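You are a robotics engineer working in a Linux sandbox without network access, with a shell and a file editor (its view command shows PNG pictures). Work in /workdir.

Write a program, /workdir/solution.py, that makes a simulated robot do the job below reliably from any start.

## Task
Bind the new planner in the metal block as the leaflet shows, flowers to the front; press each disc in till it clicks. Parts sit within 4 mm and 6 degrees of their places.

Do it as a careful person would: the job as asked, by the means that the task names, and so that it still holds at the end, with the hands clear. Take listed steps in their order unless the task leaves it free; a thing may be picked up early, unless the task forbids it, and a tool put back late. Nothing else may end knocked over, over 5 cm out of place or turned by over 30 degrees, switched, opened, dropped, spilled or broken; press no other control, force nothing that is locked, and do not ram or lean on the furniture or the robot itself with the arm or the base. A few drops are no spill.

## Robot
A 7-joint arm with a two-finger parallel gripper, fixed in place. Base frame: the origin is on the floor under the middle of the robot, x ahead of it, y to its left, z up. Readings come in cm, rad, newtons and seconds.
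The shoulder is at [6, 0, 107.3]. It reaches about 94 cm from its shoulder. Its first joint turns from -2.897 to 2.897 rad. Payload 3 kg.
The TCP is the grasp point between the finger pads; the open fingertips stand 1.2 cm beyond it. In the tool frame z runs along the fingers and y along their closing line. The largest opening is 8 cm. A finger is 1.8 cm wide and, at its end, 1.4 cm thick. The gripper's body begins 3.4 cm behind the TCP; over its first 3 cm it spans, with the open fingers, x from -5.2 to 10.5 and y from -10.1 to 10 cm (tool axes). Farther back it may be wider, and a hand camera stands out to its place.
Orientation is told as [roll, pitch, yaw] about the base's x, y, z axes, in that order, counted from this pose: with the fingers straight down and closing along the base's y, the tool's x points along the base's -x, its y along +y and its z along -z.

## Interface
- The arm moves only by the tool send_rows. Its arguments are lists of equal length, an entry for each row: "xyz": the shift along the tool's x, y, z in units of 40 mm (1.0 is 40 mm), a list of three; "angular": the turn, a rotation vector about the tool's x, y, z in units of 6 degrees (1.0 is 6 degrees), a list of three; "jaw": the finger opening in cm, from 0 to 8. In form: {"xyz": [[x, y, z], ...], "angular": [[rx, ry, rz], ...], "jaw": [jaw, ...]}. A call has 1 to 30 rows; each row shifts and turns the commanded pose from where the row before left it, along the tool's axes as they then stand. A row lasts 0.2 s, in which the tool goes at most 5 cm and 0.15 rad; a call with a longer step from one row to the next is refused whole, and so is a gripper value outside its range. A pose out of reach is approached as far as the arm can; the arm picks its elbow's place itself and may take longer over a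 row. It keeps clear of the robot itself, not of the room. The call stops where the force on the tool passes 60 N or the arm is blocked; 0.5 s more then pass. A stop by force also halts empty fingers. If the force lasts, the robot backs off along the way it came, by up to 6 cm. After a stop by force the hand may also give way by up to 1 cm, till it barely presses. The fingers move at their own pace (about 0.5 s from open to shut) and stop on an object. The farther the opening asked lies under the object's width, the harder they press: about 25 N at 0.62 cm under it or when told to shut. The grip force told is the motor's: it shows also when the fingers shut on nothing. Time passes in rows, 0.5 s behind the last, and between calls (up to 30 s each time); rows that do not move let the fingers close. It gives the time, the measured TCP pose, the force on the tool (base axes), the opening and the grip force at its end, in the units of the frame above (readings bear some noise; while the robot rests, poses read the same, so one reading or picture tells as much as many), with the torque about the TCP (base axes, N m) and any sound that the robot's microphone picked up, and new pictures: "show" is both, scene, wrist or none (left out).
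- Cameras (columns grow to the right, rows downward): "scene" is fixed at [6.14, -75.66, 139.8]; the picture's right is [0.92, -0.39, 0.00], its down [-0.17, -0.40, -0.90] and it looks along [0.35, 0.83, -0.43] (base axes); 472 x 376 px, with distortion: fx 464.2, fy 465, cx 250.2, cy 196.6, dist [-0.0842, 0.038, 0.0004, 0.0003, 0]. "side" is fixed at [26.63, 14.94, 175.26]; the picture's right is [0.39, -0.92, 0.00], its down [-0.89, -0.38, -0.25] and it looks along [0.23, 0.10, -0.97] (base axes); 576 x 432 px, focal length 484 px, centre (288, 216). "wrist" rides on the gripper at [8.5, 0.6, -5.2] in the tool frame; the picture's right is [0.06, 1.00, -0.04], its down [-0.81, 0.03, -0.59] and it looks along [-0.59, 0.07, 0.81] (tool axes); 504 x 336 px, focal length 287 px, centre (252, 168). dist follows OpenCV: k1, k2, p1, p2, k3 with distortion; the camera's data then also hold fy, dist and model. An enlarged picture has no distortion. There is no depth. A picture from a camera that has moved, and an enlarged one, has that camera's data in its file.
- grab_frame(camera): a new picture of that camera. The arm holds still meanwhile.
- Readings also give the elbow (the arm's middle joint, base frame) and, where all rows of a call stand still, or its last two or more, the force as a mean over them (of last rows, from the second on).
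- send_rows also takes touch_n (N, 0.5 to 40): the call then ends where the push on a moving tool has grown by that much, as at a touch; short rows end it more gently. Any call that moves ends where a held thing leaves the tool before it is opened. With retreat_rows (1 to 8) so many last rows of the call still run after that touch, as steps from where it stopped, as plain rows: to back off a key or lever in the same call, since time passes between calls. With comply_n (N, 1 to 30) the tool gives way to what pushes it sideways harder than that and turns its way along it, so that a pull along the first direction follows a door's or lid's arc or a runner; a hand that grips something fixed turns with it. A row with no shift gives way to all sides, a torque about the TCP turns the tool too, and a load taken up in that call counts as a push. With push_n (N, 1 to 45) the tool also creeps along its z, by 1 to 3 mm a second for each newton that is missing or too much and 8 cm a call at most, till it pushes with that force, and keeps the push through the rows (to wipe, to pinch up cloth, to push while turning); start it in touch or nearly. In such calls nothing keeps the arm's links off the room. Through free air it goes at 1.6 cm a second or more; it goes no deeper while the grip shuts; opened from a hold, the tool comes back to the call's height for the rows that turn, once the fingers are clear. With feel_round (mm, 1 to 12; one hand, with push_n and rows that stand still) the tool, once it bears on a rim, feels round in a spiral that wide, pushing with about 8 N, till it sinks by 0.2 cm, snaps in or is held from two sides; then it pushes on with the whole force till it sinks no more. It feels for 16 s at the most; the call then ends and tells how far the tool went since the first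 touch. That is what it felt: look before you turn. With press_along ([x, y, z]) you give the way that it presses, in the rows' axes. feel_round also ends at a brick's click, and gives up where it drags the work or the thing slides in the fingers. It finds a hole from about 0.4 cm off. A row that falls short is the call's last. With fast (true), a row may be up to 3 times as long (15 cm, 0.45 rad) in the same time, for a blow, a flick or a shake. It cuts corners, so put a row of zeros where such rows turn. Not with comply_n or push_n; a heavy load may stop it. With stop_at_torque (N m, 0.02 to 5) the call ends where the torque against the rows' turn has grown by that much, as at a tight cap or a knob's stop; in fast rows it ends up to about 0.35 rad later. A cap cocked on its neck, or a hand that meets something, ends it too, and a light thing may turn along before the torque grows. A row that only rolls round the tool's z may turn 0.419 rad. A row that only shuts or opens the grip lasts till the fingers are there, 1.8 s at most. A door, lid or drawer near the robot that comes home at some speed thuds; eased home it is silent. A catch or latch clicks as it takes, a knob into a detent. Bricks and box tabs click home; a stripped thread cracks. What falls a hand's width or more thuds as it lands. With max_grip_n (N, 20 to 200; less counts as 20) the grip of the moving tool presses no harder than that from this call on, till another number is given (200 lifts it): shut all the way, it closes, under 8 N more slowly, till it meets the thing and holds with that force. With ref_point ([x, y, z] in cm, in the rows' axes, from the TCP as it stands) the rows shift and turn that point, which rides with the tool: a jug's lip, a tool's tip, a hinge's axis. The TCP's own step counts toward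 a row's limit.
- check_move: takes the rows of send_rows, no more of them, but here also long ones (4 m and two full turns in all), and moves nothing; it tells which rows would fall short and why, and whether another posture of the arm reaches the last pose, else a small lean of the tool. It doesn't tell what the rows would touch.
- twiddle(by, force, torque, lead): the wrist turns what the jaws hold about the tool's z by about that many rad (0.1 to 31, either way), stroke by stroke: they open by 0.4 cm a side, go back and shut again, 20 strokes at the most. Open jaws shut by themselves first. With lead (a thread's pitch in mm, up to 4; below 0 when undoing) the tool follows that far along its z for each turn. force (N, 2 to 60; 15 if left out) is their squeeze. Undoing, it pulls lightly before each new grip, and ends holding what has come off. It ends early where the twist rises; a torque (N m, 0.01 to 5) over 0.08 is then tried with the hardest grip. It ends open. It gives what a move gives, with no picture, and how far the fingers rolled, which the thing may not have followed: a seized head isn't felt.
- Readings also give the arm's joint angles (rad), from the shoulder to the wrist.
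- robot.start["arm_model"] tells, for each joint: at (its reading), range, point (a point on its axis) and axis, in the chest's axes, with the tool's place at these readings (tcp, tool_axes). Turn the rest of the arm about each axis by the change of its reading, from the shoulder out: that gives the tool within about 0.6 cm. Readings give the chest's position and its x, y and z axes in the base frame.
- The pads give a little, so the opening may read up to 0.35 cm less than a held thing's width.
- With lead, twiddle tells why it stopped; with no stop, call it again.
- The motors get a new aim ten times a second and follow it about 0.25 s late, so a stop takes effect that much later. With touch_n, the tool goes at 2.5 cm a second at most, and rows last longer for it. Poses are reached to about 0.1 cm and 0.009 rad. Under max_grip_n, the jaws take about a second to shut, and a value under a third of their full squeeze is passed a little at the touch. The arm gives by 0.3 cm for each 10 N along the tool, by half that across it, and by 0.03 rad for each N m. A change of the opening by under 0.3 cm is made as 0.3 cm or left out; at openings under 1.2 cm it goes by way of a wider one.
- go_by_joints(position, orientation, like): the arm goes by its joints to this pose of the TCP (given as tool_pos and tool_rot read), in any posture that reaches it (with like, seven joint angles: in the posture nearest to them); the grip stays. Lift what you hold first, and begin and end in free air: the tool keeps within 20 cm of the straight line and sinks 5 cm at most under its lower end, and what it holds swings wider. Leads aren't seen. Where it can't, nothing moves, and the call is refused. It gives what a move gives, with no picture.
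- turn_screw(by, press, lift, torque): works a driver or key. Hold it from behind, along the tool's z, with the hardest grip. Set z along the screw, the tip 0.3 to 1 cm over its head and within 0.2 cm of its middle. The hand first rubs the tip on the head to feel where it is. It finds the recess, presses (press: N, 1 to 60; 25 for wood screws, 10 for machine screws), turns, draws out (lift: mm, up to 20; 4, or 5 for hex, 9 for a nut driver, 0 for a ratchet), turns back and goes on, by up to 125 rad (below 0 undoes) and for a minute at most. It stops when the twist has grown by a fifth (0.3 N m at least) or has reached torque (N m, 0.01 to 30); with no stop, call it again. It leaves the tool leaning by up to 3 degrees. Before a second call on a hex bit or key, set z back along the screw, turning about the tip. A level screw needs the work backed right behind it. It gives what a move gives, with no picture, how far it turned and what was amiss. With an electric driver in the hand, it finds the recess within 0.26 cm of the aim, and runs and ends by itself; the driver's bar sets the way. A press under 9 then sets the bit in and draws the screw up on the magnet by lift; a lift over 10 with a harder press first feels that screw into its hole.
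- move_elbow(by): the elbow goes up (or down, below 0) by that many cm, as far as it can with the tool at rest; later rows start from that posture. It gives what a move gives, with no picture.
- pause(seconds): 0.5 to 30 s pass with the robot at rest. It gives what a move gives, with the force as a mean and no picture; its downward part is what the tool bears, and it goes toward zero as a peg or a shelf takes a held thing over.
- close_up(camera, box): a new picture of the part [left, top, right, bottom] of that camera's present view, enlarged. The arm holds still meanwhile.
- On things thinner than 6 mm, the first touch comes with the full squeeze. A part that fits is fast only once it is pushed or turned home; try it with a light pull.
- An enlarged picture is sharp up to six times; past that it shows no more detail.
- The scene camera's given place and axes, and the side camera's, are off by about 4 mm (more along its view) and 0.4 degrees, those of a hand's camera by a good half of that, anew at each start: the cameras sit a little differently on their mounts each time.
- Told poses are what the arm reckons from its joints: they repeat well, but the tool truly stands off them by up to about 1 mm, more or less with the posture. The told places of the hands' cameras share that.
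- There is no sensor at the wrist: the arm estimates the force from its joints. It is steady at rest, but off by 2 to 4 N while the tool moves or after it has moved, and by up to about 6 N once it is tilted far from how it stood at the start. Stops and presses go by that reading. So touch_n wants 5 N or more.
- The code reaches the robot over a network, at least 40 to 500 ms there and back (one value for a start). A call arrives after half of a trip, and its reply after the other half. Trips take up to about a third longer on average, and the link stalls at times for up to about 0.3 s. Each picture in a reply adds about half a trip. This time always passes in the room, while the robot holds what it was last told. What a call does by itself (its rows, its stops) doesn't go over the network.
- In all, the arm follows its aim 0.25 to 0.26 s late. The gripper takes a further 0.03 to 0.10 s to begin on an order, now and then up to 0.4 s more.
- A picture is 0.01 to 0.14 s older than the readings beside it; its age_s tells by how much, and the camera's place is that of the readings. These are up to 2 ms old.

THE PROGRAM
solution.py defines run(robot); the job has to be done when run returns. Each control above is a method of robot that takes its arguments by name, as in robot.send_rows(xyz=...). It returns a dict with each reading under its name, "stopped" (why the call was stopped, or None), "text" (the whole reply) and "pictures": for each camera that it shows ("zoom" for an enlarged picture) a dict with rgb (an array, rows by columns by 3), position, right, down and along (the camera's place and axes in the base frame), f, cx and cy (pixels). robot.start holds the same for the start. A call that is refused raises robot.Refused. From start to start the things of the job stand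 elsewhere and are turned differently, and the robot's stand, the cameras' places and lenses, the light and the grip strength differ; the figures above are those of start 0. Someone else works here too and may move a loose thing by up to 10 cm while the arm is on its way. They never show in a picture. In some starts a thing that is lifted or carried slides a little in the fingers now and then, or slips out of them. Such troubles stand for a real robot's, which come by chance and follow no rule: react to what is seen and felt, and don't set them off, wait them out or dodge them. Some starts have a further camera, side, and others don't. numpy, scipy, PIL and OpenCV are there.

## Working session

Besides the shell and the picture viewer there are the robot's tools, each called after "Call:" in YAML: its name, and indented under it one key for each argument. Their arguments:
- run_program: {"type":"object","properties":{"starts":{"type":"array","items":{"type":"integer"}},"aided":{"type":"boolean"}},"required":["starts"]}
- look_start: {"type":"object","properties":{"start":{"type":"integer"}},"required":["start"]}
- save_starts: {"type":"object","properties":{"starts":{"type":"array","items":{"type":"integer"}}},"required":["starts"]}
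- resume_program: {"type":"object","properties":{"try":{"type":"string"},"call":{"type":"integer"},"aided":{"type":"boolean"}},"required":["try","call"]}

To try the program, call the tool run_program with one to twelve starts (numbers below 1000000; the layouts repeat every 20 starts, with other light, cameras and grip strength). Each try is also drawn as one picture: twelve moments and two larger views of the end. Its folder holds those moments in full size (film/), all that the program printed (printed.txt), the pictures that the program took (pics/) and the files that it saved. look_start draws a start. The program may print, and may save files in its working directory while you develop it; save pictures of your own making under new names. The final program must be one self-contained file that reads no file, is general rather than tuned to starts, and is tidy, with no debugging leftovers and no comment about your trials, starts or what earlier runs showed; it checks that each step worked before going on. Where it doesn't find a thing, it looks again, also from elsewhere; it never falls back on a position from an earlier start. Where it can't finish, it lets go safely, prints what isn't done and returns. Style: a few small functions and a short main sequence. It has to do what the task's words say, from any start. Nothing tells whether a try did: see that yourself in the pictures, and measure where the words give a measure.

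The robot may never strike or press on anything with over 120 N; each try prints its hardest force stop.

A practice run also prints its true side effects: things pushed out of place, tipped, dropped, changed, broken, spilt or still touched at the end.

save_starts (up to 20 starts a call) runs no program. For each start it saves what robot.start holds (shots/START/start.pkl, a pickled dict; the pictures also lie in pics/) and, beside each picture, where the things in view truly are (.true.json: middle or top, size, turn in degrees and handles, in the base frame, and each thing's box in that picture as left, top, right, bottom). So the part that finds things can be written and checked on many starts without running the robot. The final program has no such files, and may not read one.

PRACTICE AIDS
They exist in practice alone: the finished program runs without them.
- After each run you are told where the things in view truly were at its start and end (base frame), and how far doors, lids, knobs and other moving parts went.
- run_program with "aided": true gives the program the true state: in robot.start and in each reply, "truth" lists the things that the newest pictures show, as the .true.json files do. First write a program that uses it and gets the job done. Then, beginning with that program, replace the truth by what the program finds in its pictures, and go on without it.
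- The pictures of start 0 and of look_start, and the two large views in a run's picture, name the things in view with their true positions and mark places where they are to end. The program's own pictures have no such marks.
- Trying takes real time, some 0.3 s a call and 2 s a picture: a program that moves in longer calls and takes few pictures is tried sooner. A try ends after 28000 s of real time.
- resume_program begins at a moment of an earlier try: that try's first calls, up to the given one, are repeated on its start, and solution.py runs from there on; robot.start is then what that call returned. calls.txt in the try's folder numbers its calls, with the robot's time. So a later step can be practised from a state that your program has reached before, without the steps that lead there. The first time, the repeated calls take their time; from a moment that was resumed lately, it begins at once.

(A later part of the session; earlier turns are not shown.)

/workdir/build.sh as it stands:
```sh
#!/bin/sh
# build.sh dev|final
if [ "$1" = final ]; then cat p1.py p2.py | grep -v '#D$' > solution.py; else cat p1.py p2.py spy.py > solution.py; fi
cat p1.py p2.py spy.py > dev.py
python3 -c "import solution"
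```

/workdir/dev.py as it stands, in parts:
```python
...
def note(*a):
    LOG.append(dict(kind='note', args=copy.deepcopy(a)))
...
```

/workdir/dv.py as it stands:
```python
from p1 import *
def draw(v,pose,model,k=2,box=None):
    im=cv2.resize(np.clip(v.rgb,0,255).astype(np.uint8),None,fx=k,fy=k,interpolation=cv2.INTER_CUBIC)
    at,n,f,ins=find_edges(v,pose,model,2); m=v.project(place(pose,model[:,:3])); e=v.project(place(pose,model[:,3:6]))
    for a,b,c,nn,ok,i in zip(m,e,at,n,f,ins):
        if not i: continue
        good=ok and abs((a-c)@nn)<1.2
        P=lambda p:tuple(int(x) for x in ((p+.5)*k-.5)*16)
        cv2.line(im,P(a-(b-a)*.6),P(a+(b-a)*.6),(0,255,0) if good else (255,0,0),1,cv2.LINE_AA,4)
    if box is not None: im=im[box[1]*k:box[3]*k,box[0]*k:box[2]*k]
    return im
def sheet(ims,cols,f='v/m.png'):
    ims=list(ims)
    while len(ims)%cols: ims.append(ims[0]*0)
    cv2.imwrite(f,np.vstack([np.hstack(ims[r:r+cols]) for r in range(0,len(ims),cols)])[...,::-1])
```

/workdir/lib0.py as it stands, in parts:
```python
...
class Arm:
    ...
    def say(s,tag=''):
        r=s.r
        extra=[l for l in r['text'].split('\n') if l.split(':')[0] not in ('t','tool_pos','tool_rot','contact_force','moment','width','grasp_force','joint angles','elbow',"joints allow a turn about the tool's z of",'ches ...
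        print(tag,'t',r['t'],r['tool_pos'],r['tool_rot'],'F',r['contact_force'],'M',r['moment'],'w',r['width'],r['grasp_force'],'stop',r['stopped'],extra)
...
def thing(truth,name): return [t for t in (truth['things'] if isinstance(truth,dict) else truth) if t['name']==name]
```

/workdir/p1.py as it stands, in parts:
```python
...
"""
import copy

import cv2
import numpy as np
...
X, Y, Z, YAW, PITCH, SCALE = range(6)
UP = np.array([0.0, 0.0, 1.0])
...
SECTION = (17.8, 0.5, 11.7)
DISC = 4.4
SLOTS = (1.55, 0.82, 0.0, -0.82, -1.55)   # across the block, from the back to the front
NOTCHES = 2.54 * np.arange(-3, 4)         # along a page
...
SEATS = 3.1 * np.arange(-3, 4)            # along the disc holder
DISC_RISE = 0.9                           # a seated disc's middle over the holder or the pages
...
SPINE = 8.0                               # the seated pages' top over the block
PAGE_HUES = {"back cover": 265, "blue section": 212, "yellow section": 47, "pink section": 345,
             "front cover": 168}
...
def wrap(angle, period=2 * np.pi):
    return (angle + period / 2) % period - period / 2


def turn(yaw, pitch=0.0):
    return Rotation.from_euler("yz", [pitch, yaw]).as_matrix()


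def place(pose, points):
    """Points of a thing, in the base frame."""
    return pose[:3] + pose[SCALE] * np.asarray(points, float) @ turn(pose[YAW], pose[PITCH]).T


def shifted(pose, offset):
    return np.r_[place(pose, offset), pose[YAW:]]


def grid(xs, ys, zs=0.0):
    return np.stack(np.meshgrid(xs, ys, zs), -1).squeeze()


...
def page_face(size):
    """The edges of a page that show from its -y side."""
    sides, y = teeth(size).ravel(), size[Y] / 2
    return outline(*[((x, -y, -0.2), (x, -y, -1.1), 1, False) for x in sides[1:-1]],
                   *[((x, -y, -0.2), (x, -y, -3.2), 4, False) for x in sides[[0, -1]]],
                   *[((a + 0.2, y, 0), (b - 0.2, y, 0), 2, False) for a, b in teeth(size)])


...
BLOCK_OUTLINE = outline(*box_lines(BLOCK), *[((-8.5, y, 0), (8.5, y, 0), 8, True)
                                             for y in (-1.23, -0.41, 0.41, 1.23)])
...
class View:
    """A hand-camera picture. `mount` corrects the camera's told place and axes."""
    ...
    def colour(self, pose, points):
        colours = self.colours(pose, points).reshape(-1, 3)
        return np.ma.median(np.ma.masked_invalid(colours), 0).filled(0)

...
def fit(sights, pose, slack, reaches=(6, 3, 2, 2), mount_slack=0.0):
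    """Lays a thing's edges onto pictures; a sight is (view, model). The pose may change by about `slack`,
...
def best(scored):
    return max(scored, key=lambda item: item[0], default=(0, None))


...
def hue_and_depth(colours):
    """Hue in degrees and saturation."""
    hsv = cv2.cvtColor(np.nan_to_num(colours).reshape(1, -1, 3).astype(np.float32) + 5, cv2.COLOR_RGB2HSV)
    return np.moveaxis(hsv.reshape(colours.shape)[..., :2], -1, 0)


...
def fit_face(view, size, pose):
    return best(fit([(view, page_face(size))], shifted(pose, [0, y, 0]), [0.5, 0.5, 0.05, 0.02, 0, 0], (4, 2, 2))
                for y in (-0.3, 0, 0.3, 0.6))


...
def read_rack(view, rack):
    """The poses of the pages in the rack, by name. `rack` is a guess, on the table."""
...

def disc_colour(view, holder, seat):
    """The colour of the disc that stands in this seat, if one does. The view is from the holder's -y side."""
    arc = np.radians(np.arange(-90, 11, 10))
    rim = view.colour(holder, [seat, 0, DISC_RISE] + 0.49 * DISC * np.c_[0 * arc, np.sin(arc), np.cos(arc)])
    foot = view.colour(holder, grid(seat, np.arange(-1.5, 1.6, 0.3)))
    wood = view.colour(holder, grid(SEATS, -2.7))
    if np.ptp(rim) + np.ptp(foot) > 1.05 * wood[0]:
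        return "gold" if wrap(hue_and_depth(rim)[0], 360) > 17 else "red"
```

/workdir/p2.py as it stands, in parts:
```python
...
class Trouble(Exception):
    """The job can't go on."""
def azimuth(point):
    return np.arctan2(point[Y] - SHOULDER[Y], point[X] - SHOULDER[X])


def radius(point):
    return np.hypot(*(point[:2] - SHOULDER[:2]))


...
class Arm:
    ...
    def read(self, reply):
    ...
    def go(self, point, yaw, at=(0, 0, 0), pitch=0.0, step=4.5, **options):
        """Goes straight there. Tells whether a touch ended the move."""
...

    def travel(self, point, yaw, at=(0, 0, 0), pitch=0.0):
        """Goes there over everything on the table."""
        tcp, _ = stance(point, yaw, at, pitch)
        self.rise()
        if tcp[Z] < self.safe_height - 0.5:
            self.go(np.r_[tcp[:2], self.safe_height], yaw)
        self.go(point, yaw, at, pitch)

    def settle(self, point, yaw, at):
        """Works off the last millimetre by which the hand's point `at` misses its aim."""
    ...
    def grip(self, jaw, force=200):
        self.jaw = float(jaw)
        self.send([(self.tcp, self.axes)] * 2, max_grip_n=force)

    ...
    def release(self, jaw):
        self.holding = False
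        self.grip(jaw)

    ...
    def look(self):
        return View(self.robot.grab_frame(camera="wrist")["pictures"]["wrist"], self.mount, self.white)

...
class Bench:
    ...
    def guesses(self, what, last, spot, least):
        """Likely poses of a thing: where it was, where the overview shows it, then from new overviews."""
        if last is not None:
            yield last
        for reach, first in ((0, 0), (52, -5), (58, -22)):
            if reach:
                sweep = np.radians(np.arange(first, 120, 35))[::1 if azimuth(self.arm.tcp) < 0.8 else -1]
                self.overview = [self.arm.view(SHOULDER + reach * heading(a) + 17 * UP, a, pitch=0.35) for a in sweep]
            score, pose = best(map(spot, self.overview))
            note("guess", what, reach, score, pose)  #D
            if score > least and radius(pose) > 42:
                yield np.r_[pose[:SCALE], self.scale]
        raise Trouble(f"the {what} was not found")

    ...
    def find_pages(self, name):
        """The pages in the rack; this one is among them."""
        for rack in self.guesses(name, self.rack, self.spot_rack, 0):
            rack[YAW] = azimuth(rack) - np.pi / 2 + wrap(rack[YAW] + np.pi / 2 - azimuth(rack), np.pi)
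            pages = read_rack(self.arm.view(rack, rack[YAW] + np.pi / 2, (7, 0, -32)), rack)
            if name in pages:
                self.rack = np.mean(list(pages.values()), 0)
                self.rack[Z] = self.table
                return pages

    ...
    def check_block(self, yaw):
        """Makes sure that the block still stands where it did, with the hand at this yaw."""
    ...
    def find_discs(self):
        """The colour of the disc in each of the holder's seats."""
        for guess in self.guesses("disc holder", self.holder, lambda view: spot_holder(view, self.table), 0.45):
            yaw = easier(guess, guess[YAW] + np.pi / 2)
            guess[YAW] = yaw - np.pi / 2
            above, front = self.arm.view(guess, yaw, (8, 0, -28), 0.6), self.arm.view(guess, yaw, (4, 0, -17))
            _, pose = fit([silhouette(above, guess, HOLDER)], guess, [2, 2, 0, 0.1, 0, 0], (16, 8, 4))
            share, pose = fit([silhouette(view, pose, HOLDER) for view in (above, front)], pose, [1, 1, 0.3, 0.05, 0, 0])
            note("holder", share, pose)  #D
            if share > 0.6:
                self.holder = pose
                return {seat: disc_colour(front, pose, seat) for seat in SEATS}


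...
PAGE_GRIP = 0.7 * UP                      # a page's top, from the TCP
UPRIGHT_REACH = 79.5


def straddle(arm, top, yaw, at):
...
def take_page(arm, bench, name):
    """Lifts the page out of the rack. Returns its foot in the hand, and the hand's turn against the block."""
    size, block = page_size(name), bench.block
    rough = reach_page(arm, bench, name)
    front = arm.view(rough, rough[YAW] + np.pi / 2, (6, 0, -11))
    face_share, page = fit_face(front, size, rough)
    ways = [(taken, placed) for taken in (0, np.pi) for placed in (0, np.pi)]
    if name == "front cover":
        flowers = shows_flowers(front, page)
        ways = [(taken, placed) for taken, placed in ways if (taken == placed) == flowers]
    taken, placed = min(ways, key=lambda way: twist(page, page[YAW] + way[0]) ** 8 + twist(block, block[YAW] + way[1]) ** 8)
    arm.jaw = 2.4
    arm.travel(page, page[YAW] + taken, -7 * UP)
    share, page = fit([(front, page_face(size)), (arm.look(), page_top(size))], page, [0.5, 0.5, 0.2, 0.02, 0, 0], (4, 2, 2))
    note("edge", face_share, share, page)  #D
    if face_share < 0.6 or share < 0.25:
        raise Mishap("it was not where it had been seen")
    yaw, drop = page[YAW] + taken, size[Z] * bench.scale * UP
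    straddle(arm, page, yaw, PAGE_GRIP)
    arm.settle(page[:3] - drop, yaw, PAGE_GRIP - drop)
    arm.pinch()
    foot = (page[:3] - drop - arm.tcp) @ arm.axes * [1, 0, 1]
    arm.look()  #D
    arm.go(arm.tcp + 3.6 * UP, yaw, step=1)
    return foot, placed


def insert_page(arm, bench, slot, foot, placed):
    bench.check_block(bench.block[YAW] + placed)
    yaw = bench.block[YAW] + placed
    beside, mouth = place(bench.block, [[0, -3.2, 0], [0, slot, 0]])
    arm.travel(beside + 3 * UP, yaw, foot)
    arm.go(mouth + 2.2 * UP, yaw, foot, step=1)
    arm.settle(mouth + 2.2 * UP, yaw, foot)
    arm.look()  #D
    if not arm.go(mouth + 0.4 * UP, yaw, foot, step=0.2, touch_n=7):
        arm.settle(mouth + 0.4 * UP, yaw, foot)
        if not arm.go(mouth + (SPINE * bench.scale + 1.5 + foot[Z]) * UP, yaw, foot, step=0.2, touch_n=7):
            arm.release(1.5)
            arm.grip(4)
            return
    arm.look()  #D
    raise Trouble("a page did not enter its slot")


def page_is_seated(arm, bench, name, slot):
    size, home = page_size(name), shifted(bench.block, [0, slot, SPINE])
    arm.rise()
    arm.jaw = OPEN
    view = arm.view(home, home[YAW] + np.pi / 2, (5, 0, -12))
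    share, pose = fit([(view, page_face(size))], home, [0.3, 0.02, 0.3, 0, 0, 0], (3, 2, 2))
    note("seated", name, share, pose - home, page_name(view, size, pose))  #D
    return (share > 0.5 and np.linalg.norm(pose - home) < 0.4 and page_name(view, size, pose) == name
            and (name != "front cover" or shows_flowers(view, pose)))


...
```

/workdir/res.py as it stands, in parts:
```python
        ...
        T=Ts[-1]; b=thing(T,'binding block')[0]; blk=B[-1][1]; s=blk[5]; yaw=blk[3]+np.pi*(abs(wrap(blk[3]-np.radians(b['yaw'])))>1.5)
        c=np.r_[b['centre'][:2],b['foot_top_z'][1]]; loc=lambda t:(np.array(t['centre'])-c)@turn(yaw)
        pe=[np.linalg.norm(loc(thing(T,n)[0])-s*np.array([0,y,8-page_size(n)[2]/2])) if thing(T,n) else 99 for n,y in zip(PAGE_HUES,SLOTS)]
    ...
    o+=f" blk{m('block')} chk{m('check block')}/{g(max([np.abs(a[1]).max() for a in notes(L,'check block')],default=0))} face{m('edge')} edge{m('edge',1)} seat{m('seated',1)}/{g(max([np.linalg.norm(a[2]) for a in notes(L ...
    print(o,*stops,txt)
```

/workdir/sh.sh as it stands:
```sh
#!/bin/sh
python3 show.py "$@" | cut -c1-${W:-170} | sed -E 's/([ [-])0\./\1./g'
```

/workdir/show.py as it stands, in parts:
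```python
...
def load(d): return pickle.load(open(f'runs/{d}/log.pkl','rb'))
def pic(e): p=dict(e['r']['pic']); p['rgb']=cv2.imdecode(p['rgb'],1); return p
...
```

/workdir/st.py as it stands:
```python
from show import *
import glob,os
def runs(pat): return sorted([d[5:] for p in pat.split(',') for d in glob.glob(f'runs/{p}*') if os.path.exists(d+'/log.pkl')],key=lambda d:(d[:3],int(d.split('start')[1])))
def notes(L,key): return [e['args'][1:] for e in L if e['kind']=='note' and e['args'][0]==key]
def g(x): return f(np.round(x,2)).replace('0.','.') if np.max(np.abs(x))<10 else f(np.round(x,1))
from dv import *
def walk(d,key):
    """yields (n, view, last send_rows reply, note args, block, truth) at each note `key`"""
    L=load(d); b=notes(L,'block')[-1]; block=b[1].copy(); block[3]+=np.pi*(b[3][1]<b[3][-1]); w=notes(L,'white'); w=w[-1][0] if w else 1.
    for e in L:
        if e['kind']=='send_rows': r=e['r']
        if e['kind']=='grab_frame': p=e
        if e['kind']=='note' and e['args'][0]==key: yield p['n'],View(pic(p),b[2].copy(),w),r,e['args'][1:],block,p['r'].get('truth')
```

```bash
cd /workdir && python3 - <<'E'
s=open('p1.py').read()
i=s.index('def disc_colour')
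s=s[:i]+'''def disc_colour(views, holder, seat):
    """The colour of the disc that stands in this seat, if one does: a disc is more vivid than the wood."""
    rim = foot = wood = 0
    for view in views:
        eye = (view.position - holder[:3]) @ turn(holder[YAW])
        arc = np.arctan2(eye[Y], eye[Z]) + np.linspace(-0.9, 0.9, 11)
        rim += view.colour(holder, [seat, 0, DISC_RISE] + 0.49 * DISC * np.c_[0 * arc, np.sin(arc), np.cos(arc)])
        foot += view.colour(holder, grid(seat, np.linspace(-1.5, 1.5, 11)))
        wood += view.colour(holder, grid(SEATS, -2.7))
    note("vivid", (np.ptp(rim) + np.ptp(foot)) / np.ptp(wood))  #D
    if np.ptp(rim) + np.ptp(foot) > 2.25 * np.ptp(wood):
        return "gold" if wrap(hue_and_depth(rim)[0], 360) > 17 else "red"
'''
open('p1.py','w').write(s)
s=open('p2.py').read()
s=s.replace("disc_colour(front, pose, seat)","disc_colour((above, front), pose, seat)")
s=s.replace("face_share, page = fit_face(front, size, rough)","face_share, page = best(fit_face(front, size, shifted(rough, [x, 0, 0])) for x in NOTCHES[2:5])")
s=s.replace("np.linalg.norm(pose - home) < 0.4","np.linalg.norm(pose - home) < 0.6")
s=s.replace('''            score, pose = best(map(spot, self.overview))
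''','''            score, pose = best(seen for seen in map(spot, self.overview) if seen[0] > least and 42 < radius(seen[1]) < 90)
''').replace("if score > least and radius(pose) > 42:","if score:")
s=s.replace('''    def travel(self,''','''    def untwist(self):
        """Brings the elbow, which drifts aside over many moves, back into the arm's plane."""
        joints = np.array(self.reply["joint angles"])
        if abs(joints[2]) > 0.5:
            joints[[0, 2, 4, 6]] = azimuth(self.tcp), 0, 0, azimuth(self.tcp) - self.attitude[Z]
            with suppress(self.robot.Refused):
                self.read(self.robot.go_by_joints(position=self.reply["tool_pos"], orientation=self.reply["tool_rot"],
                                                  like=joints.tolist()))

    def travel(self,''')
s=s.replace('''            pages = read_rack(self.arm.view(rack, rack[YAW] + np.pi / 2, (7, 0, -32)), rack)
''','''            pages = read_rack(self.arm.view(rack, rack[YAW] + np.pi / 2, (7, 0, -32)), rack)
            self.arm.untwist()
''')
s=s.replace('''            above, front = self.arm.view(guess, yaw, (8, 0, -28), 0.6), self.arm.view(guess, yaw, (4, 0, -17))
''','''            above = self.arm.view(guess, yaw, (8, 0, -28), 0.6)
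            self.arm.untwist()
            front = self.arm.view(guess, yaw, (4, 0, -17))
''')
a=s.index('def insert_page'); b=s.index('def page_is_seated')
s=s[:a]+'''def insert_page(arm, bench, slot, foot, placed):
    bench.check_block(bench.block[YAW] + placed)
    yaw, depth = bench.block[YAW] + placed, -foot[Z] - SPINE * bench.scale - 1.5
    arm.travel(place(bench.block, [0, -3.2, 3]), yaw, foot)
    for along, across in NUDGES:
        mouth = place(bench.block, [along, slot + across, 0])
        arm.go(mouth + 2.2 * UP, yaw, foot, step=1)
        arm.settle(mouth + 2.2 * UP, yaw, foot)
        arm.look()  #D
        if not arm.go(mouth + 0.4 * UP, yaw, foot, step=0.2, touch_n=9):
            arm.settle(mouth + 0.4 * UP, yaw, foot)
            arm.go(mouth - depth * UP, yaw, foot, step=0.2, touch_n=9)
        note("sunk", mouth[Z] - arm.tcp[Z] - foot[Z], depth)  #D
        if arm.tcp[Z] + foot[Z] < mouth[Z] - 1.5:
            arm.release(1.5)
            arm.grip(4)
            return
    raise Trouble("a page did not enter its slot")


'''+s[b:]
s=s.replace("UPRIGHT_REACH = 79.5\n","UPRIGHT_REACH = 79.5\nNUDGES = ((0, 0), (0, 0), (0, 0.13), (0, -0.13), (0.25, 0), (-0.25, 0), (0, 0.26), (0, -0.26), (0.5, 0), (-0.5, 0))\n")
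open('p2.py','w').write(s)
s=open('p1.py').read().replace("import copy\n","import copy\nfrom contextlib import suppress\n"); open('p1.py','w').write(s)
s=open('res.py').read()
s=s.replace("    print(o,*stops,txt)","""    V=np.array([a[0] for a in notes(L,'vivid')]); J=np.array([e['r']['joint angles'] for e in L if e['kind']=='send_rows'])
    if len(V): o+=f" viv{g(V[V<2.25].max(initial=0))}/{g(V[V>2.25].min(initial=9))}"
    o+=f" j3 {g(abs(J[:,2]).max())} u{sum(e['kind']=='go_by_joints' for e in L)}"+''.join(f' SUNK{g(a[0])}' for a in notes(L,'sunk') if a[0]<a[1]-.3)
    o+=''.join(f" SHORT@{e['n']}" for e in L if e['kind']=='send_rows' and 'out of reach' in e['r']['text'])[:40]
    print(o,*stops,txt)""")
open('res.py','w').write(s)
E
./build.sh dev
```

```text
(no output)
```

Call:
run_program:
  starts: [107,114,119,120,122,123,124,125]
  aided: true

```text
start 107: the program ran to its end; ended at 270 s after 161 calls; force stops 0; side effects: bind autumn is still touched; picture: runs/015_start107/film.png
truly, at the start (base frame, cm): binding block middle [20.1, 47.7, 75.5], turned 142.0 degrees; front cover middle [-3.7, 77.3, 79.5], turned -40.0 degrees; pink section middle [1.2, 83.1, 79.2], turned 140.0 degrees; yellow section middle [-1.2, 80.2, 79.2], turned 140.0 degrees; blue section middle [-8.5, 71.6, 79.2], turned 140.0 degrees; back cover middle [-6.1, 74.4, 79.5], turned -40.0 degrees; binding disc middle [41.9, 31.0, 75.7], turned 102.0 degrees; binding disc middle [39.6, 42.4, 75.7], turned -78.0 degrees; binding disc middle [41.3, 33.8, 75.7], turned 102.0 degrees; binding disc middle [39.0, 45.2, 75.7], turned 102.0 degrees; binding disc middle [40.7, 36.7, 75.7], turned 104.0 degrees; binding disc middle [40.2, 39.5, 75.7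], turned -78.0 degrees; binding disc middle [38.4, 48.1, 75.7], turned -78.0 degrees; disc rack middle [40.2, 39.5, 74.0], turned -78.0 degrees
truly, at the end (base frame, cm): binding block middle [20.1, 47.7, 75.5], turned 142.0 degrees; front cover middle [-3.6, 77.4, 79.5], turned -41.0 degrees; pink section middle [1.3, 83.1, 79.2], turned 139.0 degrees; yellow section middle [-1.1, 80.3, 79.2], turned 139.0 degrees; blue section middle [24.0, 52.8, 101.6], turned 53.0 degrees; back cover middle [19.2, 46.5, 79.5], turned -38.0 degrees; binding disc middle [41.9, 31.0, 75.7], turned 102.0 degrees; binding disc middle [39.6, 42.4, 75.7], turned -78.0 degrees; binding disc middle [41.3, 33.8, 75.7], turned 102.0 degrees; binding disc middle [39.0, 45.2, 75.7], turned 102.0 degrees; binding disc middle [40.7, 36.7, 75.7], turned 104.0 degrees; binding disc middle [40.2, 39.5, 75.7], turned -78.0 degrees; binding disc middle [38.4, 48.1, 75.7], turned -78.0 degrees; disc rack middle [40.2, 39.5, 74.0], turned -78.0 degrees; leaflet middle [35.5, 86.7, 87.2], turned -24.0 degrees
Not finished: a page did not enter its slot

start 114: the program ran to its end; ended at 304 s after 203 calls; force stops 0; side effects: bind summer is still touched; picture: runs/015_start114/film.png
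truly, at the start (base frame, cm): binding block middle [32.3, 48.6, 76.2], turned -137.0 degrees; front cover middle [16.7, 69.1, 80.5], turned -62.0 degrees; pink section middle [23.8, 72.8, 80.1], turned 118.0 degrees; yellow section middle [9.8, 65.5, 80.1], turned 118.0 degrees; blue section middle [20.3, 71.0, 80.1], turned 118.0 degrees; back cover middle [13.2, 67.2, 80.5], turned -62.0 degrees; binding disc middle [44.5, 42.4, 76.4], turned 159.0 degrees; binding disc middle [55.8, 37.9, 76.4], turned -19.0 degrees; binding disc middle [47.3, 41.2, 76.4], turned 159.0 degrees; binding disc middle [58.7, 36.8, 76.4], turned 159.0 degrees; binding disc middle [50.1, 40.1, 76.4], turned 159.0 degrees; binding disc middle [61.5, 35.6, 76.4], turned 159.0 degrees; binding disc middle [53.0, 39.0, 76.4], turned 159.0 degrees; disc rack middle [53.0, 39.0, 74.7], turned -21.0 degrees
truly, at the end (base frame, cm): binding block middle [32.3, 48.6, 76.2], turned -137.0 degrees; front cover middle [16.8, 69.1, 80.5], turned -62.0 degrees; pink section middle [23.8, 72.8, 80.1], turned 118.0 degrees; yellow section middle [28.5, 52.8, 102.5], turned 133.0 degrees; blue section middle [32.8, 48.0, 80.8], turned 43.0 degrees; back cover middle [33.4, 47.6, 80.5], turned -137.0 degrees; binding disc middle [44.5, 42.4, 76.4], turned 159.0 degrees; binding disc middle [55.8, 37.9, 76.4], turned -19.0 degrees; binding disc middle [47.3, 41.2, 76.4], turned 159.0 degrees; binding disc middle [58.7, 36.8, 76.4], turned 159.0 degrees; binding disc middle [50.1, 40.1, 76.4], turned 159.0 degrees; binding disc middle [61.5, 35.6, 76.4], turned 159.0 degrees; binding disc middle [53.0, 39.0, 76.4], turned 159.0 degrees; page rack middle [16.8, 69.1, 75.4], turned -62.0 degrees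; leaflet middle [57.0, 74.7, 87.9], turned -44.0 degrees; disc rack middle [53.0, 39.0, 74.7], turned -21.0 degrees
Not finished: a page did not enter its slot

start 119: the program ran to its end; ended at 277 s after 157 calls; force stops 0; side effects: bind autumn is still touched; picture: runs/015_start119/film.png
truly, at the start (base frame, cm): binding block middle [24.2, 49.9, 75.8], turned 114.0 degrees; front cover middle [8.3, 71.5, 80.0], turned -55.0 degrees; pink section middle [14.9, 76.1, 79.7], turned 125.0 degrees; yellow section middle [1.9, 67.1, 79.7], turned 125.0 degrees; blue section middle [11.6, 73.8, 79.7], turned 125.0 degrees; back cover middle [5.0, 69.2, 80.0], turned -55.0 degrees; binding disc middle [49.8, 37.1, 76.0], turned -64.0 degrees; binding disc middle [44.4, 48.1, 76.0], turned -64.0 degrees; binding disc middle [51.1, 34.3, 76.0], turned -64.0 degrees; binding disc middle [52.5, 31.6, 76.0], turned 116.0 degrees; binding disc middle [47.1, 42.6, 76.0], turned 116.0 degrees; binding disc middle [45.7, 45.3, 76.0], turned -64.0 degrees; binding disc middle [48.4, 39.8, 76.0], turned 116.0 degrees; disc rack middle [48.4, 39.8, 74.2], turned -64.0 degrees
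truly, at the end (base frame, cm): binding block middle [24.1, 50.1, 75.8], turned 114.0 degrees; front cover middle [8.4, 71.6, 80.0], turned -55.0 degrees; pink section middle [14.9, 76.1, 79.7], turned 125.0 degrees; yellow section middle [1.9, 67.0, 79.7], turned 125.0 degrees; blue section middle [18.7, 47.4, 102.3], turned -156.0 degrees; back cover middle [22.7, 49.5, 80.0], turned -65.0 degrees; binding disc middle [49.8, 37.1, 76.0], turned -64.0 degrees; binding disc middle [44.4, 48.1, 76.0], turned -64.0 degrees; binding disc middle [51.1, 34.3, 76.0], turned -64.0 degrees; binding disc middle [52.5, 31.6, 76.0], turned 116.0 degrees; binding disc middle [47.1, 42.6, 76.0], turned 116.0 degrees; binding disc middle [45.7, 45.3, 76.0], turned -64.0 degrees; binding disc middle [48.4, 39.8, 76.0], turned 116.0 degrees; page rack middle [8.4, 71.6, 75.0], turned -55.0 degrees
Not finished: a page did not enter its slot

start 120: the program ran to its end; ended at 123 s after 68 calls; force stops 0; side effects: none; picture: runs/015_start120/film.png
truly, at the start (base frame, cm): binding block middle [47.8, 27.6, 76.8], turned 27.0 degrees; front cover middle [49.0, 51.6, 81.1], turned -71.0 degrees; pink section middle [56.7, 54.2, 80.7], turned 109.0 degrees; yellow section middle [41.5, 49.0, 80.7], turned 109.0 degrees; blue section middle [52.9, 52.9, 80.7], turned 109.0 degrees; back cover middle [45.2, 50.3, 81.1], turned -71.0 degrees; binding disc middle [61.3, 9.8, 77.0], turned -124.0 degrees; binding disc middle [57.8, 4.7, 77.0], turned -124.0 degrees; binding disc middle [59.5, 7.2, 77.0], turned -124.0 degrees; binding disc middle [52.5, -3.0, 77.0], turned -124.0 degrees; binding disc middle [54.3, -0.4, 77.0], turned -124.0 degrees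; binding disc middle [50.8, -5.6, 77.0], turned -126.0 degrees; binding disc middle [56.0, 2.1, 77.0], turned -124.0 degrees; disc rack middle [55.9, 2.2, 75.2], turned -124.0 degrees; page rack middle [49.1, 51.6, 76.0], turned -71.0 degrees; leaflet middle [86.6, 19.3, 87.9], turned -88.0 degrees
truly, at the end (base frame, cm): binding block middle [47.8, 27.6, 76.8], turned 27.0 degrees; front cover middle [49.0, 51.6, 81.1], turned -71.0 degrees; pink section middle [56.7, 54.2, 80.7], turned 109.0 degrees; yellow section middle [41.5, 49.0, 80.7], turned 109.0 degrees; blue section middle [52.9, 52.9, 80.7], turned 109.0 degrees; back cover middle [45.2, 50.3, 81.1], turned -71.0 degrees; binding disc middle [61.3, 9.8, 77.0], turned -124.0 degrees; binding disc middle [57.8, 4.7, 77.0], turned -124.0 degrees; binding disc middle [59.5, 7.2, 77.0], turned -124.0 degrees; binding disc middle [52.5, -3.0, 77.0], turned -124.0 degrees; binding disc middle [54.3, -0.4, 77.0], turned -124.0 degrees; binding disc middle [50.8, -5.6, 77.0], turned -126.0 degrees; binding disc middle [56.0, 2.1, 77.0], turned -124.0 degrees; page rack middle [49.1, 51.6, 76.0], turned -71.0 degrees; disc rack middle [55.9, 2.2, 75.2], turned -124.0 degrees
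Not finished: the block was not found
Traceback (most recent call last):
  File "solution.py", line 812, in run
    _run(Spy(robot))
    ~~~~^^^^^^^^^^^^
  File "solution.py", line 788, in run
    arm.view(bench.block, easier(bench.block, bench.block[YAW] + np.pi / 2), (8, 0, -28), 0.6)  #D
                                              ~~~~~~~~~~~^^^^^
TypeError: 'NoneType' object is not subscriptable
Traceback (most recent call last):
  File "solution.py", line 812, in run
    _run(Spy(robot))
    ~~~~^^^^^^^^^^^^
  File "solution.py", line 788, in run
    arm.view(bench.block, easier(bench.block, bench.block[YAW] + np.pi / 2), (8, 0, -28), 0.6)  #D
                                              ~~~~~~~~~~~^^^^^
TypeError: 'NoneType' object is not subscriptable

start 122: the program ran to its end; ended at 604 s after 462 calls; force stops 0; side effects: none; picture: runs/015_start122/film.png
truly, at the start (base frame, cm): binding block middle [38.2, 48.1, 76.1], turned 12.0 degrees; front cover middle [24.2, 74.9, 80.6], turned -10.0 degrees; pink section middle [22.7, 66.7, 80.2], turned -10.0 degrees; yellow section middle [25.7, 83.3, 80.2], turned -10.0 degrees; blue section middle [24.9, 79.1, 80.2], turned 170.0 degrees; back cover middle [23.4, 70.7, 80.6], turned -10.0 degrees; binding disc middle [62.9, 39.3, 76.3], turned -74.0 degrees; binding disc middle [66.5, 26.7, 76.3], turned -74.0 degrees; binding disc middle [63.8, 36.2, 76.3], turned -74.0 degrees; binding disc middle [67.3, 23.6, 76.3], turned -74.0 degrees; binding disc middle [64.7, 33.0, 76.3], turned -74.0 degrees; binding disc middle [68.2, 20.4, 76.3], turned -74.0 degrees; binding disc middle [65.6, 29.9, 76.3], turned -74.0 degrees; disc rack middle [65.4, 29.8, 74.4], turned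 -74.0 degrees
truly, at the end (base frame, cm): binding block middle [38.2, 48.1, 76.1], turned 12.0 degrees; front cover middle [38.5, 46.5, 80.6], turned 12.0 degrees; pink section middle [38.3, 47.3, 81.0], turned -168.0 degrees; yellow section middle [38.1, 48.1, 81.0], turned -168.0 degrees; blue section middle [37.9, 49.0, 81.0], turned 12.0 degrees; back cover middle [37.8, 49.7, 80.6], turned -168.0 degrees; binding disc middle [30.2, 46.5, 88.1], turned 12.0 degrees; binding disc middle [32.8, 47.0, 88.1], turned 12.0 degrees; binding disc middle [35.5, 47.6, 88.1], turned 12.0 degrees; binding disc middle [38.1, 48.1, 88.1], turned 12.0 degrees; binding disc middle [40.7, 48.7, 88.1], turned 12.0 degrees; binding disc middle [43.3, 49.2, 88.1], turned 12.0 degrees; binding disc middle [46.0, 49.8, 88.1], turned 12.0 degrees; page rack middle [24.3, 74.4, 75.2], turned -11.0 degrees

start 123: the program ran to its end; ended at 247 s after 171 calls; force stops 0; side effects: bind autumn is still touched; picture: runs/015_start123/film.png
truly, at the start (base frame, cm): binding block middle [30.1, 75.0, 76.0], turned 173.0 degrees; front cover middle [-0.9, 67.6, 80.2], turned 0.0 degrees; pink section middle [-0.9, 71.6, 79.9], turned 0.0 degrees; yellow section middle [-0.8, 75.5, 79.9], turned 0.0 degrees; blue section middle [-1.0, 59.9, 79.9], turned 180.0 degrees; back cover middle [-0.9, 63.7, 80.2], turned 0.0 degrees; binding disc middle [35.4, 52.8, 76.2], turned 176.0 degrees; binding disc middle [41.4, 52.4, 76.2], turned 176.0 degrees; binding disc middle [38.4, 52.6, 76.2], turned 176.0 degrees; binding disc middle [50.4, 51.8, 76.2], turned 176.0 degrees; binding disc middle [47.4, 52.0, 76.2], turned -2.0 degrees; binding disc middle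 [44.4, 52.2, 76.2], turned -4.0 degrees; binding disc middle [53.4, 51.6, 76.2], turned -4.0 degrees; page rack middle [-0.9, 67.7, 75.3], turned 0.0 degrees; disc rack middle [44.4, 52.2, 74.5], turned -4.0 degrees
truly, at the end (base frame, cm): binding block middle [30.1, 75.0, 76.0], turned 173.0 degrees; front cover middle [-0.9, 67.5, 80.2], turned 0.0 degrees; pink section middle [-0.9, 71.6, 79.9], turned 0.0 degrees; yellow section middle [-0.8, 75.4, 79.9], turned 0.0 degrees; blue section middle [27.5, 70.6, 102.4], turned 83.0 degrees; back cover middle [29.9, 73.5, 80.2], turned -7.0 degrees; binding disc middle [35.4, 52.8, 76.2], turned 176.0 degrees; binding disc middle [41.4, 52.4, 76.2], turned 176.0 degrees; binding disc middle [38.4, 52.6, 76.2], turned 176.0 degrees; binding disc middle [50.4, 51.8, 76.2], turned 176.0 degrees; binding disc middle [47.4, 52.0, 76.2], turned -2.0 degrees; binding disc middle [44.4, 52.2, 76.2], turned -4.0 degrees; binding disc middle [53.4, 51.6, 76.2], turned -4.0 degrees; leaflet middle [33.5, 99.8, 87.8], turned 5.0 degrees; disc rack middle [44.4, 52.2, 74.5], turned -4.0 degrees; page rack middle [-0.9, 67.7, 75.3], turned 0.0 degrees
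Not finished: a page did not enter its slot

start 124: the program ran to its end; ended at 224 s after 175 calls; force stops 0; side effects: bind autumn is still touched; picture: runs/015_start124/film.png
truly, at the start (base frame, cm): binding block middle [26.6, 49.0, 75.7], turned -153.0 degrees; front cover middle [16.2, 66.5, 79.9], turned -98.0 degrees; pink section middle [20.2, 66.0, 79.6], turned 82.0 degrees; yellow section middle [8.5, 67.6, 79.6], turned 82.0 degrees; blue section middle [24.1, 65.5, 79.6], turned 82.0 degrees; back cover middle [12.3, 67.0, 79.9], turned -98.0 degrees; binding disc middle [53.1, 25.9, 75.9], turned 160.0 degrees; binding disc middle [44.7, 29.3, 75.9], turned -22.0 degrees; binding disc middle [41.8, 30.5, 75.9], turned 155.0 degrees; binding disc middle [39.0, 31.7, 75.9], turned 158.0 degrees; binding disc middle [50.3, 27.0, 75.9], turned -22.0 degrees; binding disc middle [56.0, 24.7, 75.9], turned 158.0 degrees; binding disc middle [47.5, 28.2, 75.9], turned 158.0 degrees; page rack middle [16.3, 66.5, 74.9], turned -98.0 degrees
truly, at the end (base frame, cm): binding block middle [26.6, 49.0, 75.7], turned -153.0 degrees; front cover middle [16.1, 66.5, 79.9], turned -98.0 degrees; pink section middle [20.2, 66.0, 79.6], turned 82.0 degrees; yellow section middle [8.4, 67.6, 79.6], turned 82.0 degrees; blue section middle [22.9, 56.6, 100.5], turned 116.0 degrees; back cover middle [27.3, 47.6, 79.9], turned -153.0 degrees; binding disc middle [53.1, 25.9, 75.9], turned 160.0 degrees; binding disc middle [44.7, 29.3, 75.9], turned -22.0 degrees; binding disc middle [41.8, 30.5, 75.9], turned 155.0 degrees; binding disc middle [39.0, 31.7, 75.9], turned 158.0 degrees; binding disc middle [50.3, 27.0, 75.9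], turned -22.0 degrees; binding disc middle [56.0, 24.7, 75.9], turned 158.0 degrees; binding disc middle [47.5, 28.2, 75.9], turned 158.0 degrees; page rack middle [16.3, 66.5, 74.9], turned -98.0 degrees
Not finished: a page did not enter its slot

start 125: the program ran to its end; ended at 591 s after 413 calls; force stops 0; side effects: none; picture: runs/015_start125/film.png
truly, at the start (base frame, cm): binding block middle [33.1, 43.6, 75.6], turned 44.0 degrees; front cover middle [6.5, 63.6, 80.1], turned -60.0 degrees; pink section middle [17.2, 69.9, 79.8], turned 120.0 degrees; yellow section middle [2.7, 61.4, 79.8], turned 120.0 degrees; blue section middle [13.6, 67.8, 79.8], turned 120.0 degrees; back cover middle [10.1, 65.7, 80.1], turned -60.0 degrees; binding disc middle [42.8, 29.8, 75.8], turned -34.0 degrees; binding disc middle [53.6, 22.6, 75.8], turned -34.0 degrees; binding disc middle [45.5, 28.0, 75.8], turned -34.0 degrees; binding disc middle [56.3, 20.8, 75.8], turned -34.0 degrees; binding disc middle [48.2, 26.2, 75.8], turned -34.0 degrees; binding disc middle [59.0, 19.0, 75.8], turned -34.0 degrees; binding disc middle [50.9, 24.4, 75.8], turned -34.0 degrees; disc rack middle [50.8, 24.3, 74.0], turned -34.0 degrees
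truly, at the end (base frame, cm): binding block middle [33.1, 43.6, 75.6], turned 44.0 degrees; front cover middle [34.3, 42.5, 80.1], turned 44.0 degrees; pink section middle [33.8, 43.0, 80.5], turned 44.0 degrees; yellow section middle [33.1, 43.7, 80.5], turned 44.0 degrees; blue section middle [32.6, 44.3, 80.5], turned 44.0 degrees; back cover middle [32.1, 44.8, 80.1], turned -136.0 degrees; binding disc middle [27.4, 38.2, 87.6], turned 44.0 degrees; binding disc middle [29.3, 40.0, 87.6], turned 44.0 degrees; binding disc middle [31.2, 41.9, 87.6], turned 44.0 degrees; binding disc middle [33.1, 43.7, 87.6], turned 44.0 degrees; binding disc middle [35.0, 45.6, 87.6], turned 44.0 degrees; binding disc middle [37.0, 47.4, 87.6], turned 44.0 degrees; binding disc middle [38.9, 49.3, 87.6], turned 44.0 degrees; page rack middle [10.1, 65.7, 74.8], turned -60.0 degrees; leaflet middle [46.4, 78.0, 87.3], turned -44.0 degrees
```

```bash
cd /workdir && python3 res.py 015_start107,015_start11,015_start122,015_start123,015_start124,015_start125 | cut -c1-260; python3 ev.py 015 | cut -c1-200 | grep start; ./sh.sh 015_start120; ./sh.sh 015_start124 60 100 | grep -E "edge|page"
```

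```text
015_start107 t270 BAD p39.8 d26.4 F blk.85 chk1./.09 face.87 edge.66 seat.89/.05 hold0 pre0 j3 .65 u0 SUNK.19 SUNK-.02 SUNK-.01 SUNK.15 SUNK.06 Not finished: a page did not enter its slot
015_start114 t304 BAD p24.9 d20.9 F blk.95 chk.92/.16 face.84 edge.71 seat.89/.25 hold0 pre0 j3 .68 u1 SUNK-.05 SUNK.23 SUNK.56 SUNK1.15 Not finished: a page did not enter its slot
015_start119 t276 BAD p27.9 d27.4 F blk.82 chk.95/.05 face.79 edge.62 seat.87/.04 hold0 pre0 j3 .72 u0 SUNK.24 SUNK-.63 SUNK.33 Not finished: a page did not enter its slot
015_start122 t604 OK  p.14 d.16 F15,14,18,23 blk.92 chk.88/.08 face.84 edge.55 seat.89/.17 hold.98 pre.79 viv1.85/4.67 j3 .83 u1 
015_start123 t246 BAD p32.5 d28.6 F blk.96 chk1./.14 face.87 edge.48 seat.89/.09 hold0 pre0 j3 .79 u0 SUNK.2 SUNK.01 SUNK.01 SUNK.12 SUNK.05 Not finished: a page did not enter its slot
015_start124 t224 BAD p26. d26.1 F blk.95 chk1./.08 face.71 edge.61 seat.87/.09 hold0 pre0 j3 .65 u0 SUNK.27 SUNK.3 SUNK.27 SUNK.25 SUNK.31 SUNK.25 SUNK.17 SUNK.18 SUNK.32 SUNK.31 Not finished: a page did not enter its slot
015_start125 t591 OK  p.15 d.19 F blk.79 chk1./.14 face.84 edge.56 seat.71/.13 hold.9 pre.88 viv1.61/2.7 j3 .68 u1 
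015_start107: |ba |bl Not finished: a page did not enter its slot
015_start114: |ba |bl |ye slide@194[-0.4 0.1]t4 Not finished: a page did not enter its slot
015_start119: |ba |bl slide@131[-0.6 0.1]t6 slide@144[0.6 0.2]t0 slide@157[-0.5 -0.1]t41 Not finished: a page did not enter its slot
015_start120: bench.block, easier(bench.block, bench.block[YAW] + np.pi / 2), (8, 0, -28), 0.6)  #D
015_start122: |ba |bl MOVE@78 page r[-1.3 -7.3] |ye |pi |fr MOVE@192 page r[1.4 6.7] slide@210[0. 0.]t0 |go |go |go |go |re |re |re 
015_start123: |ba |bl Not finished: a page did not enter its slot
015_start124: |ba |bl Not finished: a page did not enter its slot
015_start125: |ba |bl |ye slide@121[0.1 -0.]t0 |pi |fr |go |go |go |go |re |re |re 
0 guess block 0 0 None
9 guess block 52 1.216 [48.211 27.542 79. .524 . 1.]
32 block .525 [47.81 27.573 79.52 .475 . 1.001] [-.04 .048 -.236 .008 .002 .] {-1:0.448 1:0.974}
44 guess block 58 1.525 [47.975 27.093 79. .471 . 1.]
67 block .55 [47.78 27.565 79.486 .478 . 1.] [-.027 .043 -.228 .008 .001 -.003] {-1:0.449 1:0.987}
71 page front cover .671 .895 [16.055 66.611 85.973 -1.704 . .988]
71 page None .442 .684 [22.845 63.337 85.949 -1.705 . .988]
71 page pink section .675 .895 [20.143 66.045 85.291 -1.702 . .988]
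71 page blue section .581 .921 [24.043 65.536 85.219 -1.704 . .988]
71 page yellow section .557 .895 [8.404 67.625 85.312 -1.702 . .988]
71 page None .539 .711 [16.006 64.065 85.273 -1.704 . .988]
78 edge .711 .611 [23.691 63.212 85.126 -1.705 . .988]
```

```bash
cd /workdir && cat > t9.py <<'E'
from st import *
ims=[]
for d,k in (('015_start124',1),('015_start107',1),('015_start114',2)):
    n,v,r,args,b,T=list(walk(d,'edge'))[k]
    L=load(d); P=[e for e in L if e['kind']=='grab_frame']; v1=View(pic([p for p in P if p['n']<n][-1]),v.mount); ims.append(draw(v1,args[2],page_face(SECTION),1))
    from lib0 import thing
    print(d,args[:2],g((np.array(thing(T,list(PAGE_HUES)[k])[0]['centre'])-args[2][:3])@turn(args[2][3])),[g(fit_face(v1,SECTION,shifted(args[2],[x,0,0]))[0]) for x in NOTCHES[2:5]])
L=load('015_start120'); P=[e for e in L if e['kind']=='grab_frame' and e['n']<=32][-6:]; b=notes(L,'block')[0]
for p in P:
    v=View(pic(p),b[2]); ims.append(draw(v,b[1],BLOCK_OUTLINE,1)); print(fit([(v,BLOCK_OUTLINE)],b[1],[.01,0,0,0,0,0],(2,))[0])
sheet(ims,3)
E
python3 t9.py
```

```text
015_start124 (np.float64(0.7105263157894737), np.float64(0.6111111111111112)) [-2.32 .1 -5.53] ['.95', '.74', '.68']
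015_start107 (np.float64(1.0), np.float64(0.6607142857142857)) [.02 -.11 -5.59] ['.71', '1.', '.68']
015_start114 (np.float64(1.0), np.float64(0.7413793103448276)) [-.01 -.14 -5.91] ['.71', '1.', '.68']
0.5375
0.9125
1.0
1.0
0.8125
0.9354838709677419
```

View /workdir/v/m.png

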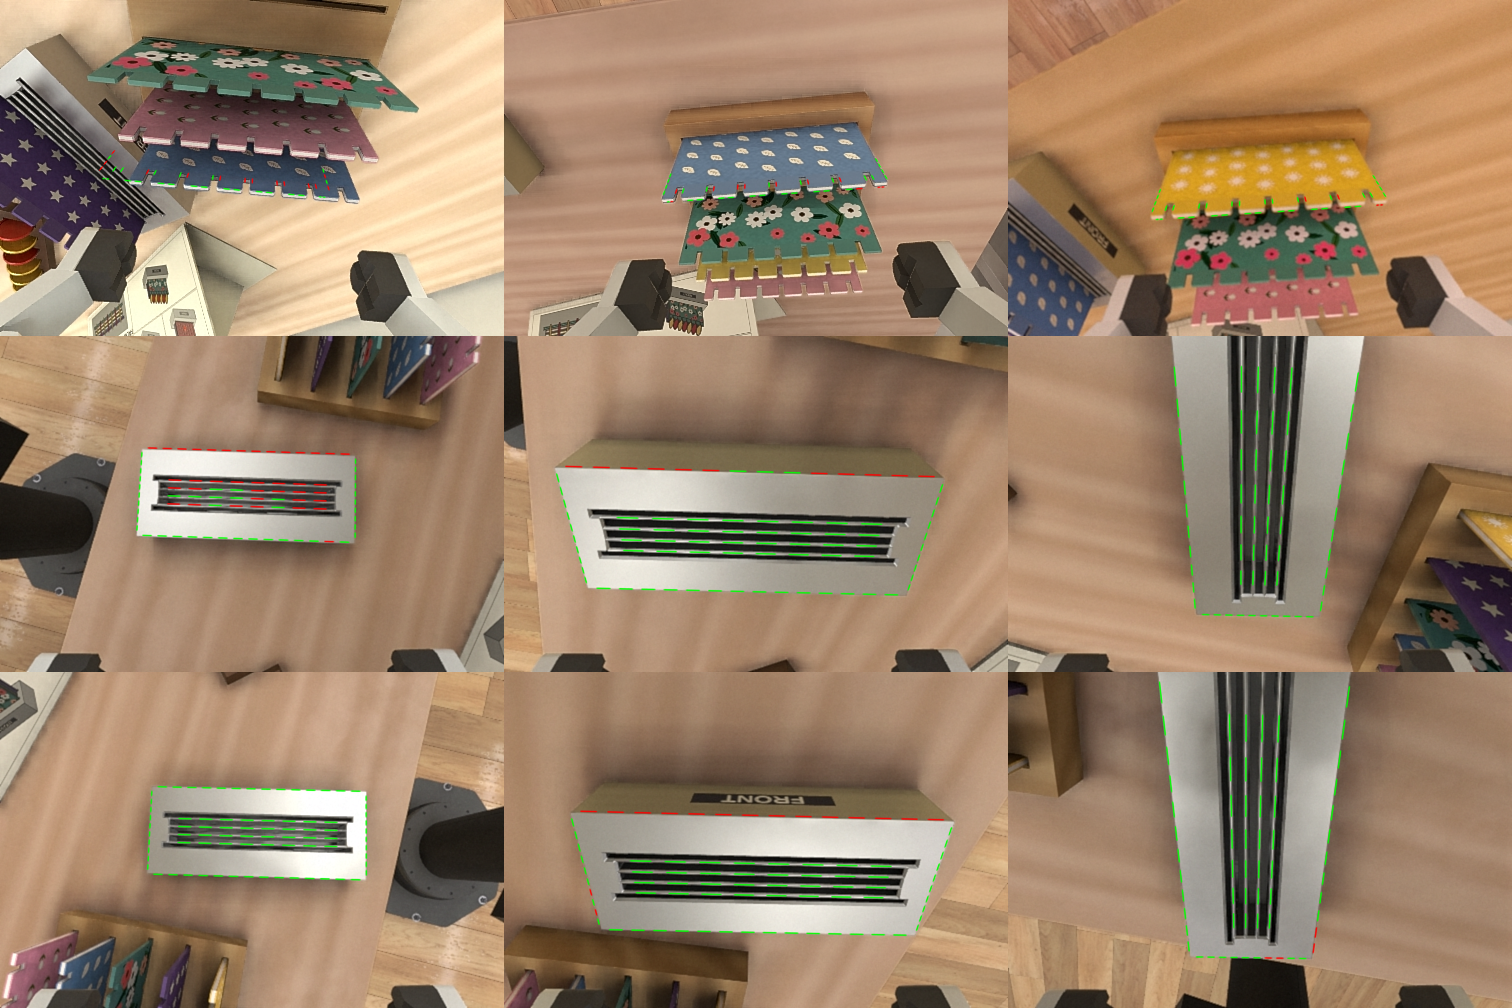

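```bash
cd /workdir && cat > t10.py <<'E'
from st import *
from lib0 import thing
from scipy.spatial.transform import Rotation as Rot
for d in runs(sys.argv[1]):
    L=load(d); blk=notes(L,'block')[-1]; b=blk[1].copy(); b[3]+=np.pi*(blk[3][1]<blk[3][-1]); cur=None; print(d)
    for e in L:
        if e['kind']=='note' and e['args'][0] in('PAGE','DISC'): cur=e['args'][1]; k=0
        if e['kind']=='grab_frame': T=e['r']['truth']; r0=r
        if e['kind']=='send_rows': r=e['r']; n=e['n']
        if e['kind']=='note' and e['args'][0]=='sunk':
            t=thing(T,cur)[0]; tb=thing(T,'binding block')[0]; A=turn(b[3]); k+=1
            off=(np.array(t['centre'])-tb['centre'])@A-[0,SLOTS[list(PAGE_HUES).index(cur)]*b[5],0]
            if k<=int(sys.argv[2]): print(' ',n,cur[:4],'off',g(off[:2]),'foot',g(t['foot_top_z'][0]-tb['foot_top_z'][1]),'t',t['tilt'],wrap(t['yaw']-tb['yaw'],180),'sunk',g(e['args'][1]),'dF',g(np.subtract(r['contact_force'],r0['contact_force'])@A),'dM',g(np.subtract(r['moment'],r0['moment'])@A),'w',r['width'],r['grasp_force'],(r['stopped'] or '')[11:17])
E
python3 t10.py 015_start107,015_start114,015_start119,015_start123 5
```

```text
015_start107
  61 back off [-.03 .04] foot 2. t 0 0.0 sunk 1.87 dF [-1.35 2.37 -.5] dM [-.17 .11 .12] w 0.26 19.2 
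  101 blue off [-.12 .03] foot 2.2 t 0 0.0 sunk 1.24 dF [-.25 2.6 -.7] dM [-.37 -.15 .15] w 0.46 63.7 
  105 blue off [-.12 .03] foot 2.2 t 0 0.0 sunk 1.27 dF [-.92 -1.1 3.] dM [-.14 .02 .06] w 0.46 64.6 
  110 blue off [-.1 .17] foot 2.2 t 0 0.0 sunk 1.22 dF [-.62 .79 2.5] dM [-.35 .03 .05] w 0.46 64.1 
  119 blue off [-.05 -.05] foot 2.2 t 0 0.0 sunk 1.28 dF [3.68 -.17 .4] dM [.23 .05 .28] w 0.46 64.4 
  124 blue off [.1 .07] foot 2.2 t 0 0.0 sunk 1.22 dF [1.66 .15 4.6] dM [-.11 .22 .26] w 0.46 64.2 
015_start114
  61 back off [.01 -.04] foot 2.2 t 0 0.0 sunk 2.07 dF [-.26 -.72 1.] dM [. -.1 .11] w 0.3 35.0 
  101 blue off [.11 .04] foot 2.1 t 1 0.0 sunk 1.56 dF [-1.97 -.22 1.3] dM [.02 .27 -.03] w 0.5 34.8 
  139 yell off [.07 .07] foot 2.1 t 0 -1.0 sunk 1.41 dF [1.23 -.59 .] dM [-.05 .24 .04] w 0.5 34.9 
  147 yell off [. .] foot 2.1 t 0 0.0 sunk 1.49 dF [-.88 .81 2.] dM [-.21 -.02 .01] w 0.5 35.1 
  154 yell off [-.01 .14] foot 2.2 t 0 0.0 sunk 1.43 dF [.1 -.63 2.1] dM [-.12 .02 .13] w 0.5 34.7 
  161 yell off [.07 -.07] foot 2.2 t 0 0.0 sunk 1.46 dF [-1.8 .85 .9] dM [-.13 -.07 .04] w 0.5 35.7 
  165 yell off [.28 .01] foot 2.3 t 0 0.0 sunk 1.49 dF [-2.29 .62 .1] dM [-.05 .33 .13] w 0.5 35.2 
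015_start119
  60 back off [-.05 .04] foot 2.1 t 0 1.0 sunk 2.21 dF [-.5 .34 .2] dM [-.01 .04 .15] w 0.27 27.5 
  92 blue off [-.07 -.01] foot 2.2 t 0 1.0 sunk 1.35 dF [-2.58 1.08 .6] dM [-.15 -.25 -.17] w 0.48 27.2 
  98 blue off [-.03 .09] foot 2.1 t 1 0.0 sunk 1.37 dF [.18 -.08 -.2] dM [-.36 .18 .01] w 0.48 26.8 
  105 blue off [-.08 .22] foot 2.2 t 0 1.0 sunk 1.4 dF [-.09 -1.39 2.4] dM [.04 -.18 -.03] w 0.48 27.0 
  110 blue off [-.02 -.14] foot 2.2 t 0 0.0 sunk .24 dF [.46 1. -.1] dM [-.12 . -.01] w 0.48 27.0 row 6:
  119 blue off [.11 -.09] foot 2.2 t 0 1.0 sunk 1.38 dF [1.22 -.45 -.2] dM [-.09 .03 -.06] w 0.48 26.7 
015_start123
  73 back off [. .01] foot 2.1 t 0 -1.0 sunk 2.04 dF [1.23 -.95 1.8] dM [.01 .05 .14] w 0.3 18.1 
  106 blue off [.08 .12] foot 2.2 t 0 0.0 sunk 1.4 dF [-1.79 1.38 2.6] dM [-.45 -.19 .14] w 0.49 57.9 
  111 blue off [.09 .02] foot 2.2 t 0 0.0 sunk 1.45 dF [.45 3.49 -1.] dM [-.48 .05 .08] w 0.49 57.7 
  119 blue off [.08 .12] foot 2.2 t 0 0.0 sunk .2 dF [-.66 -.39 2.2] dM [.03 -.04 .15] w 0.49 58.1 row 7:
  125 blue off [.02 -.19] foot 2.1 t 0 0.0 sunk 1.41 dF [.32 -3.99 1.] dM [.44 -.02 .19] w 0.49 58.0 
  129 blue off [.31 -.05] foot 2.2 t 0 0.0 sunk 1.47 dF [-2.13 .12 3.3] dM [.02 .22 .08] w 0.49 58.0 
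```

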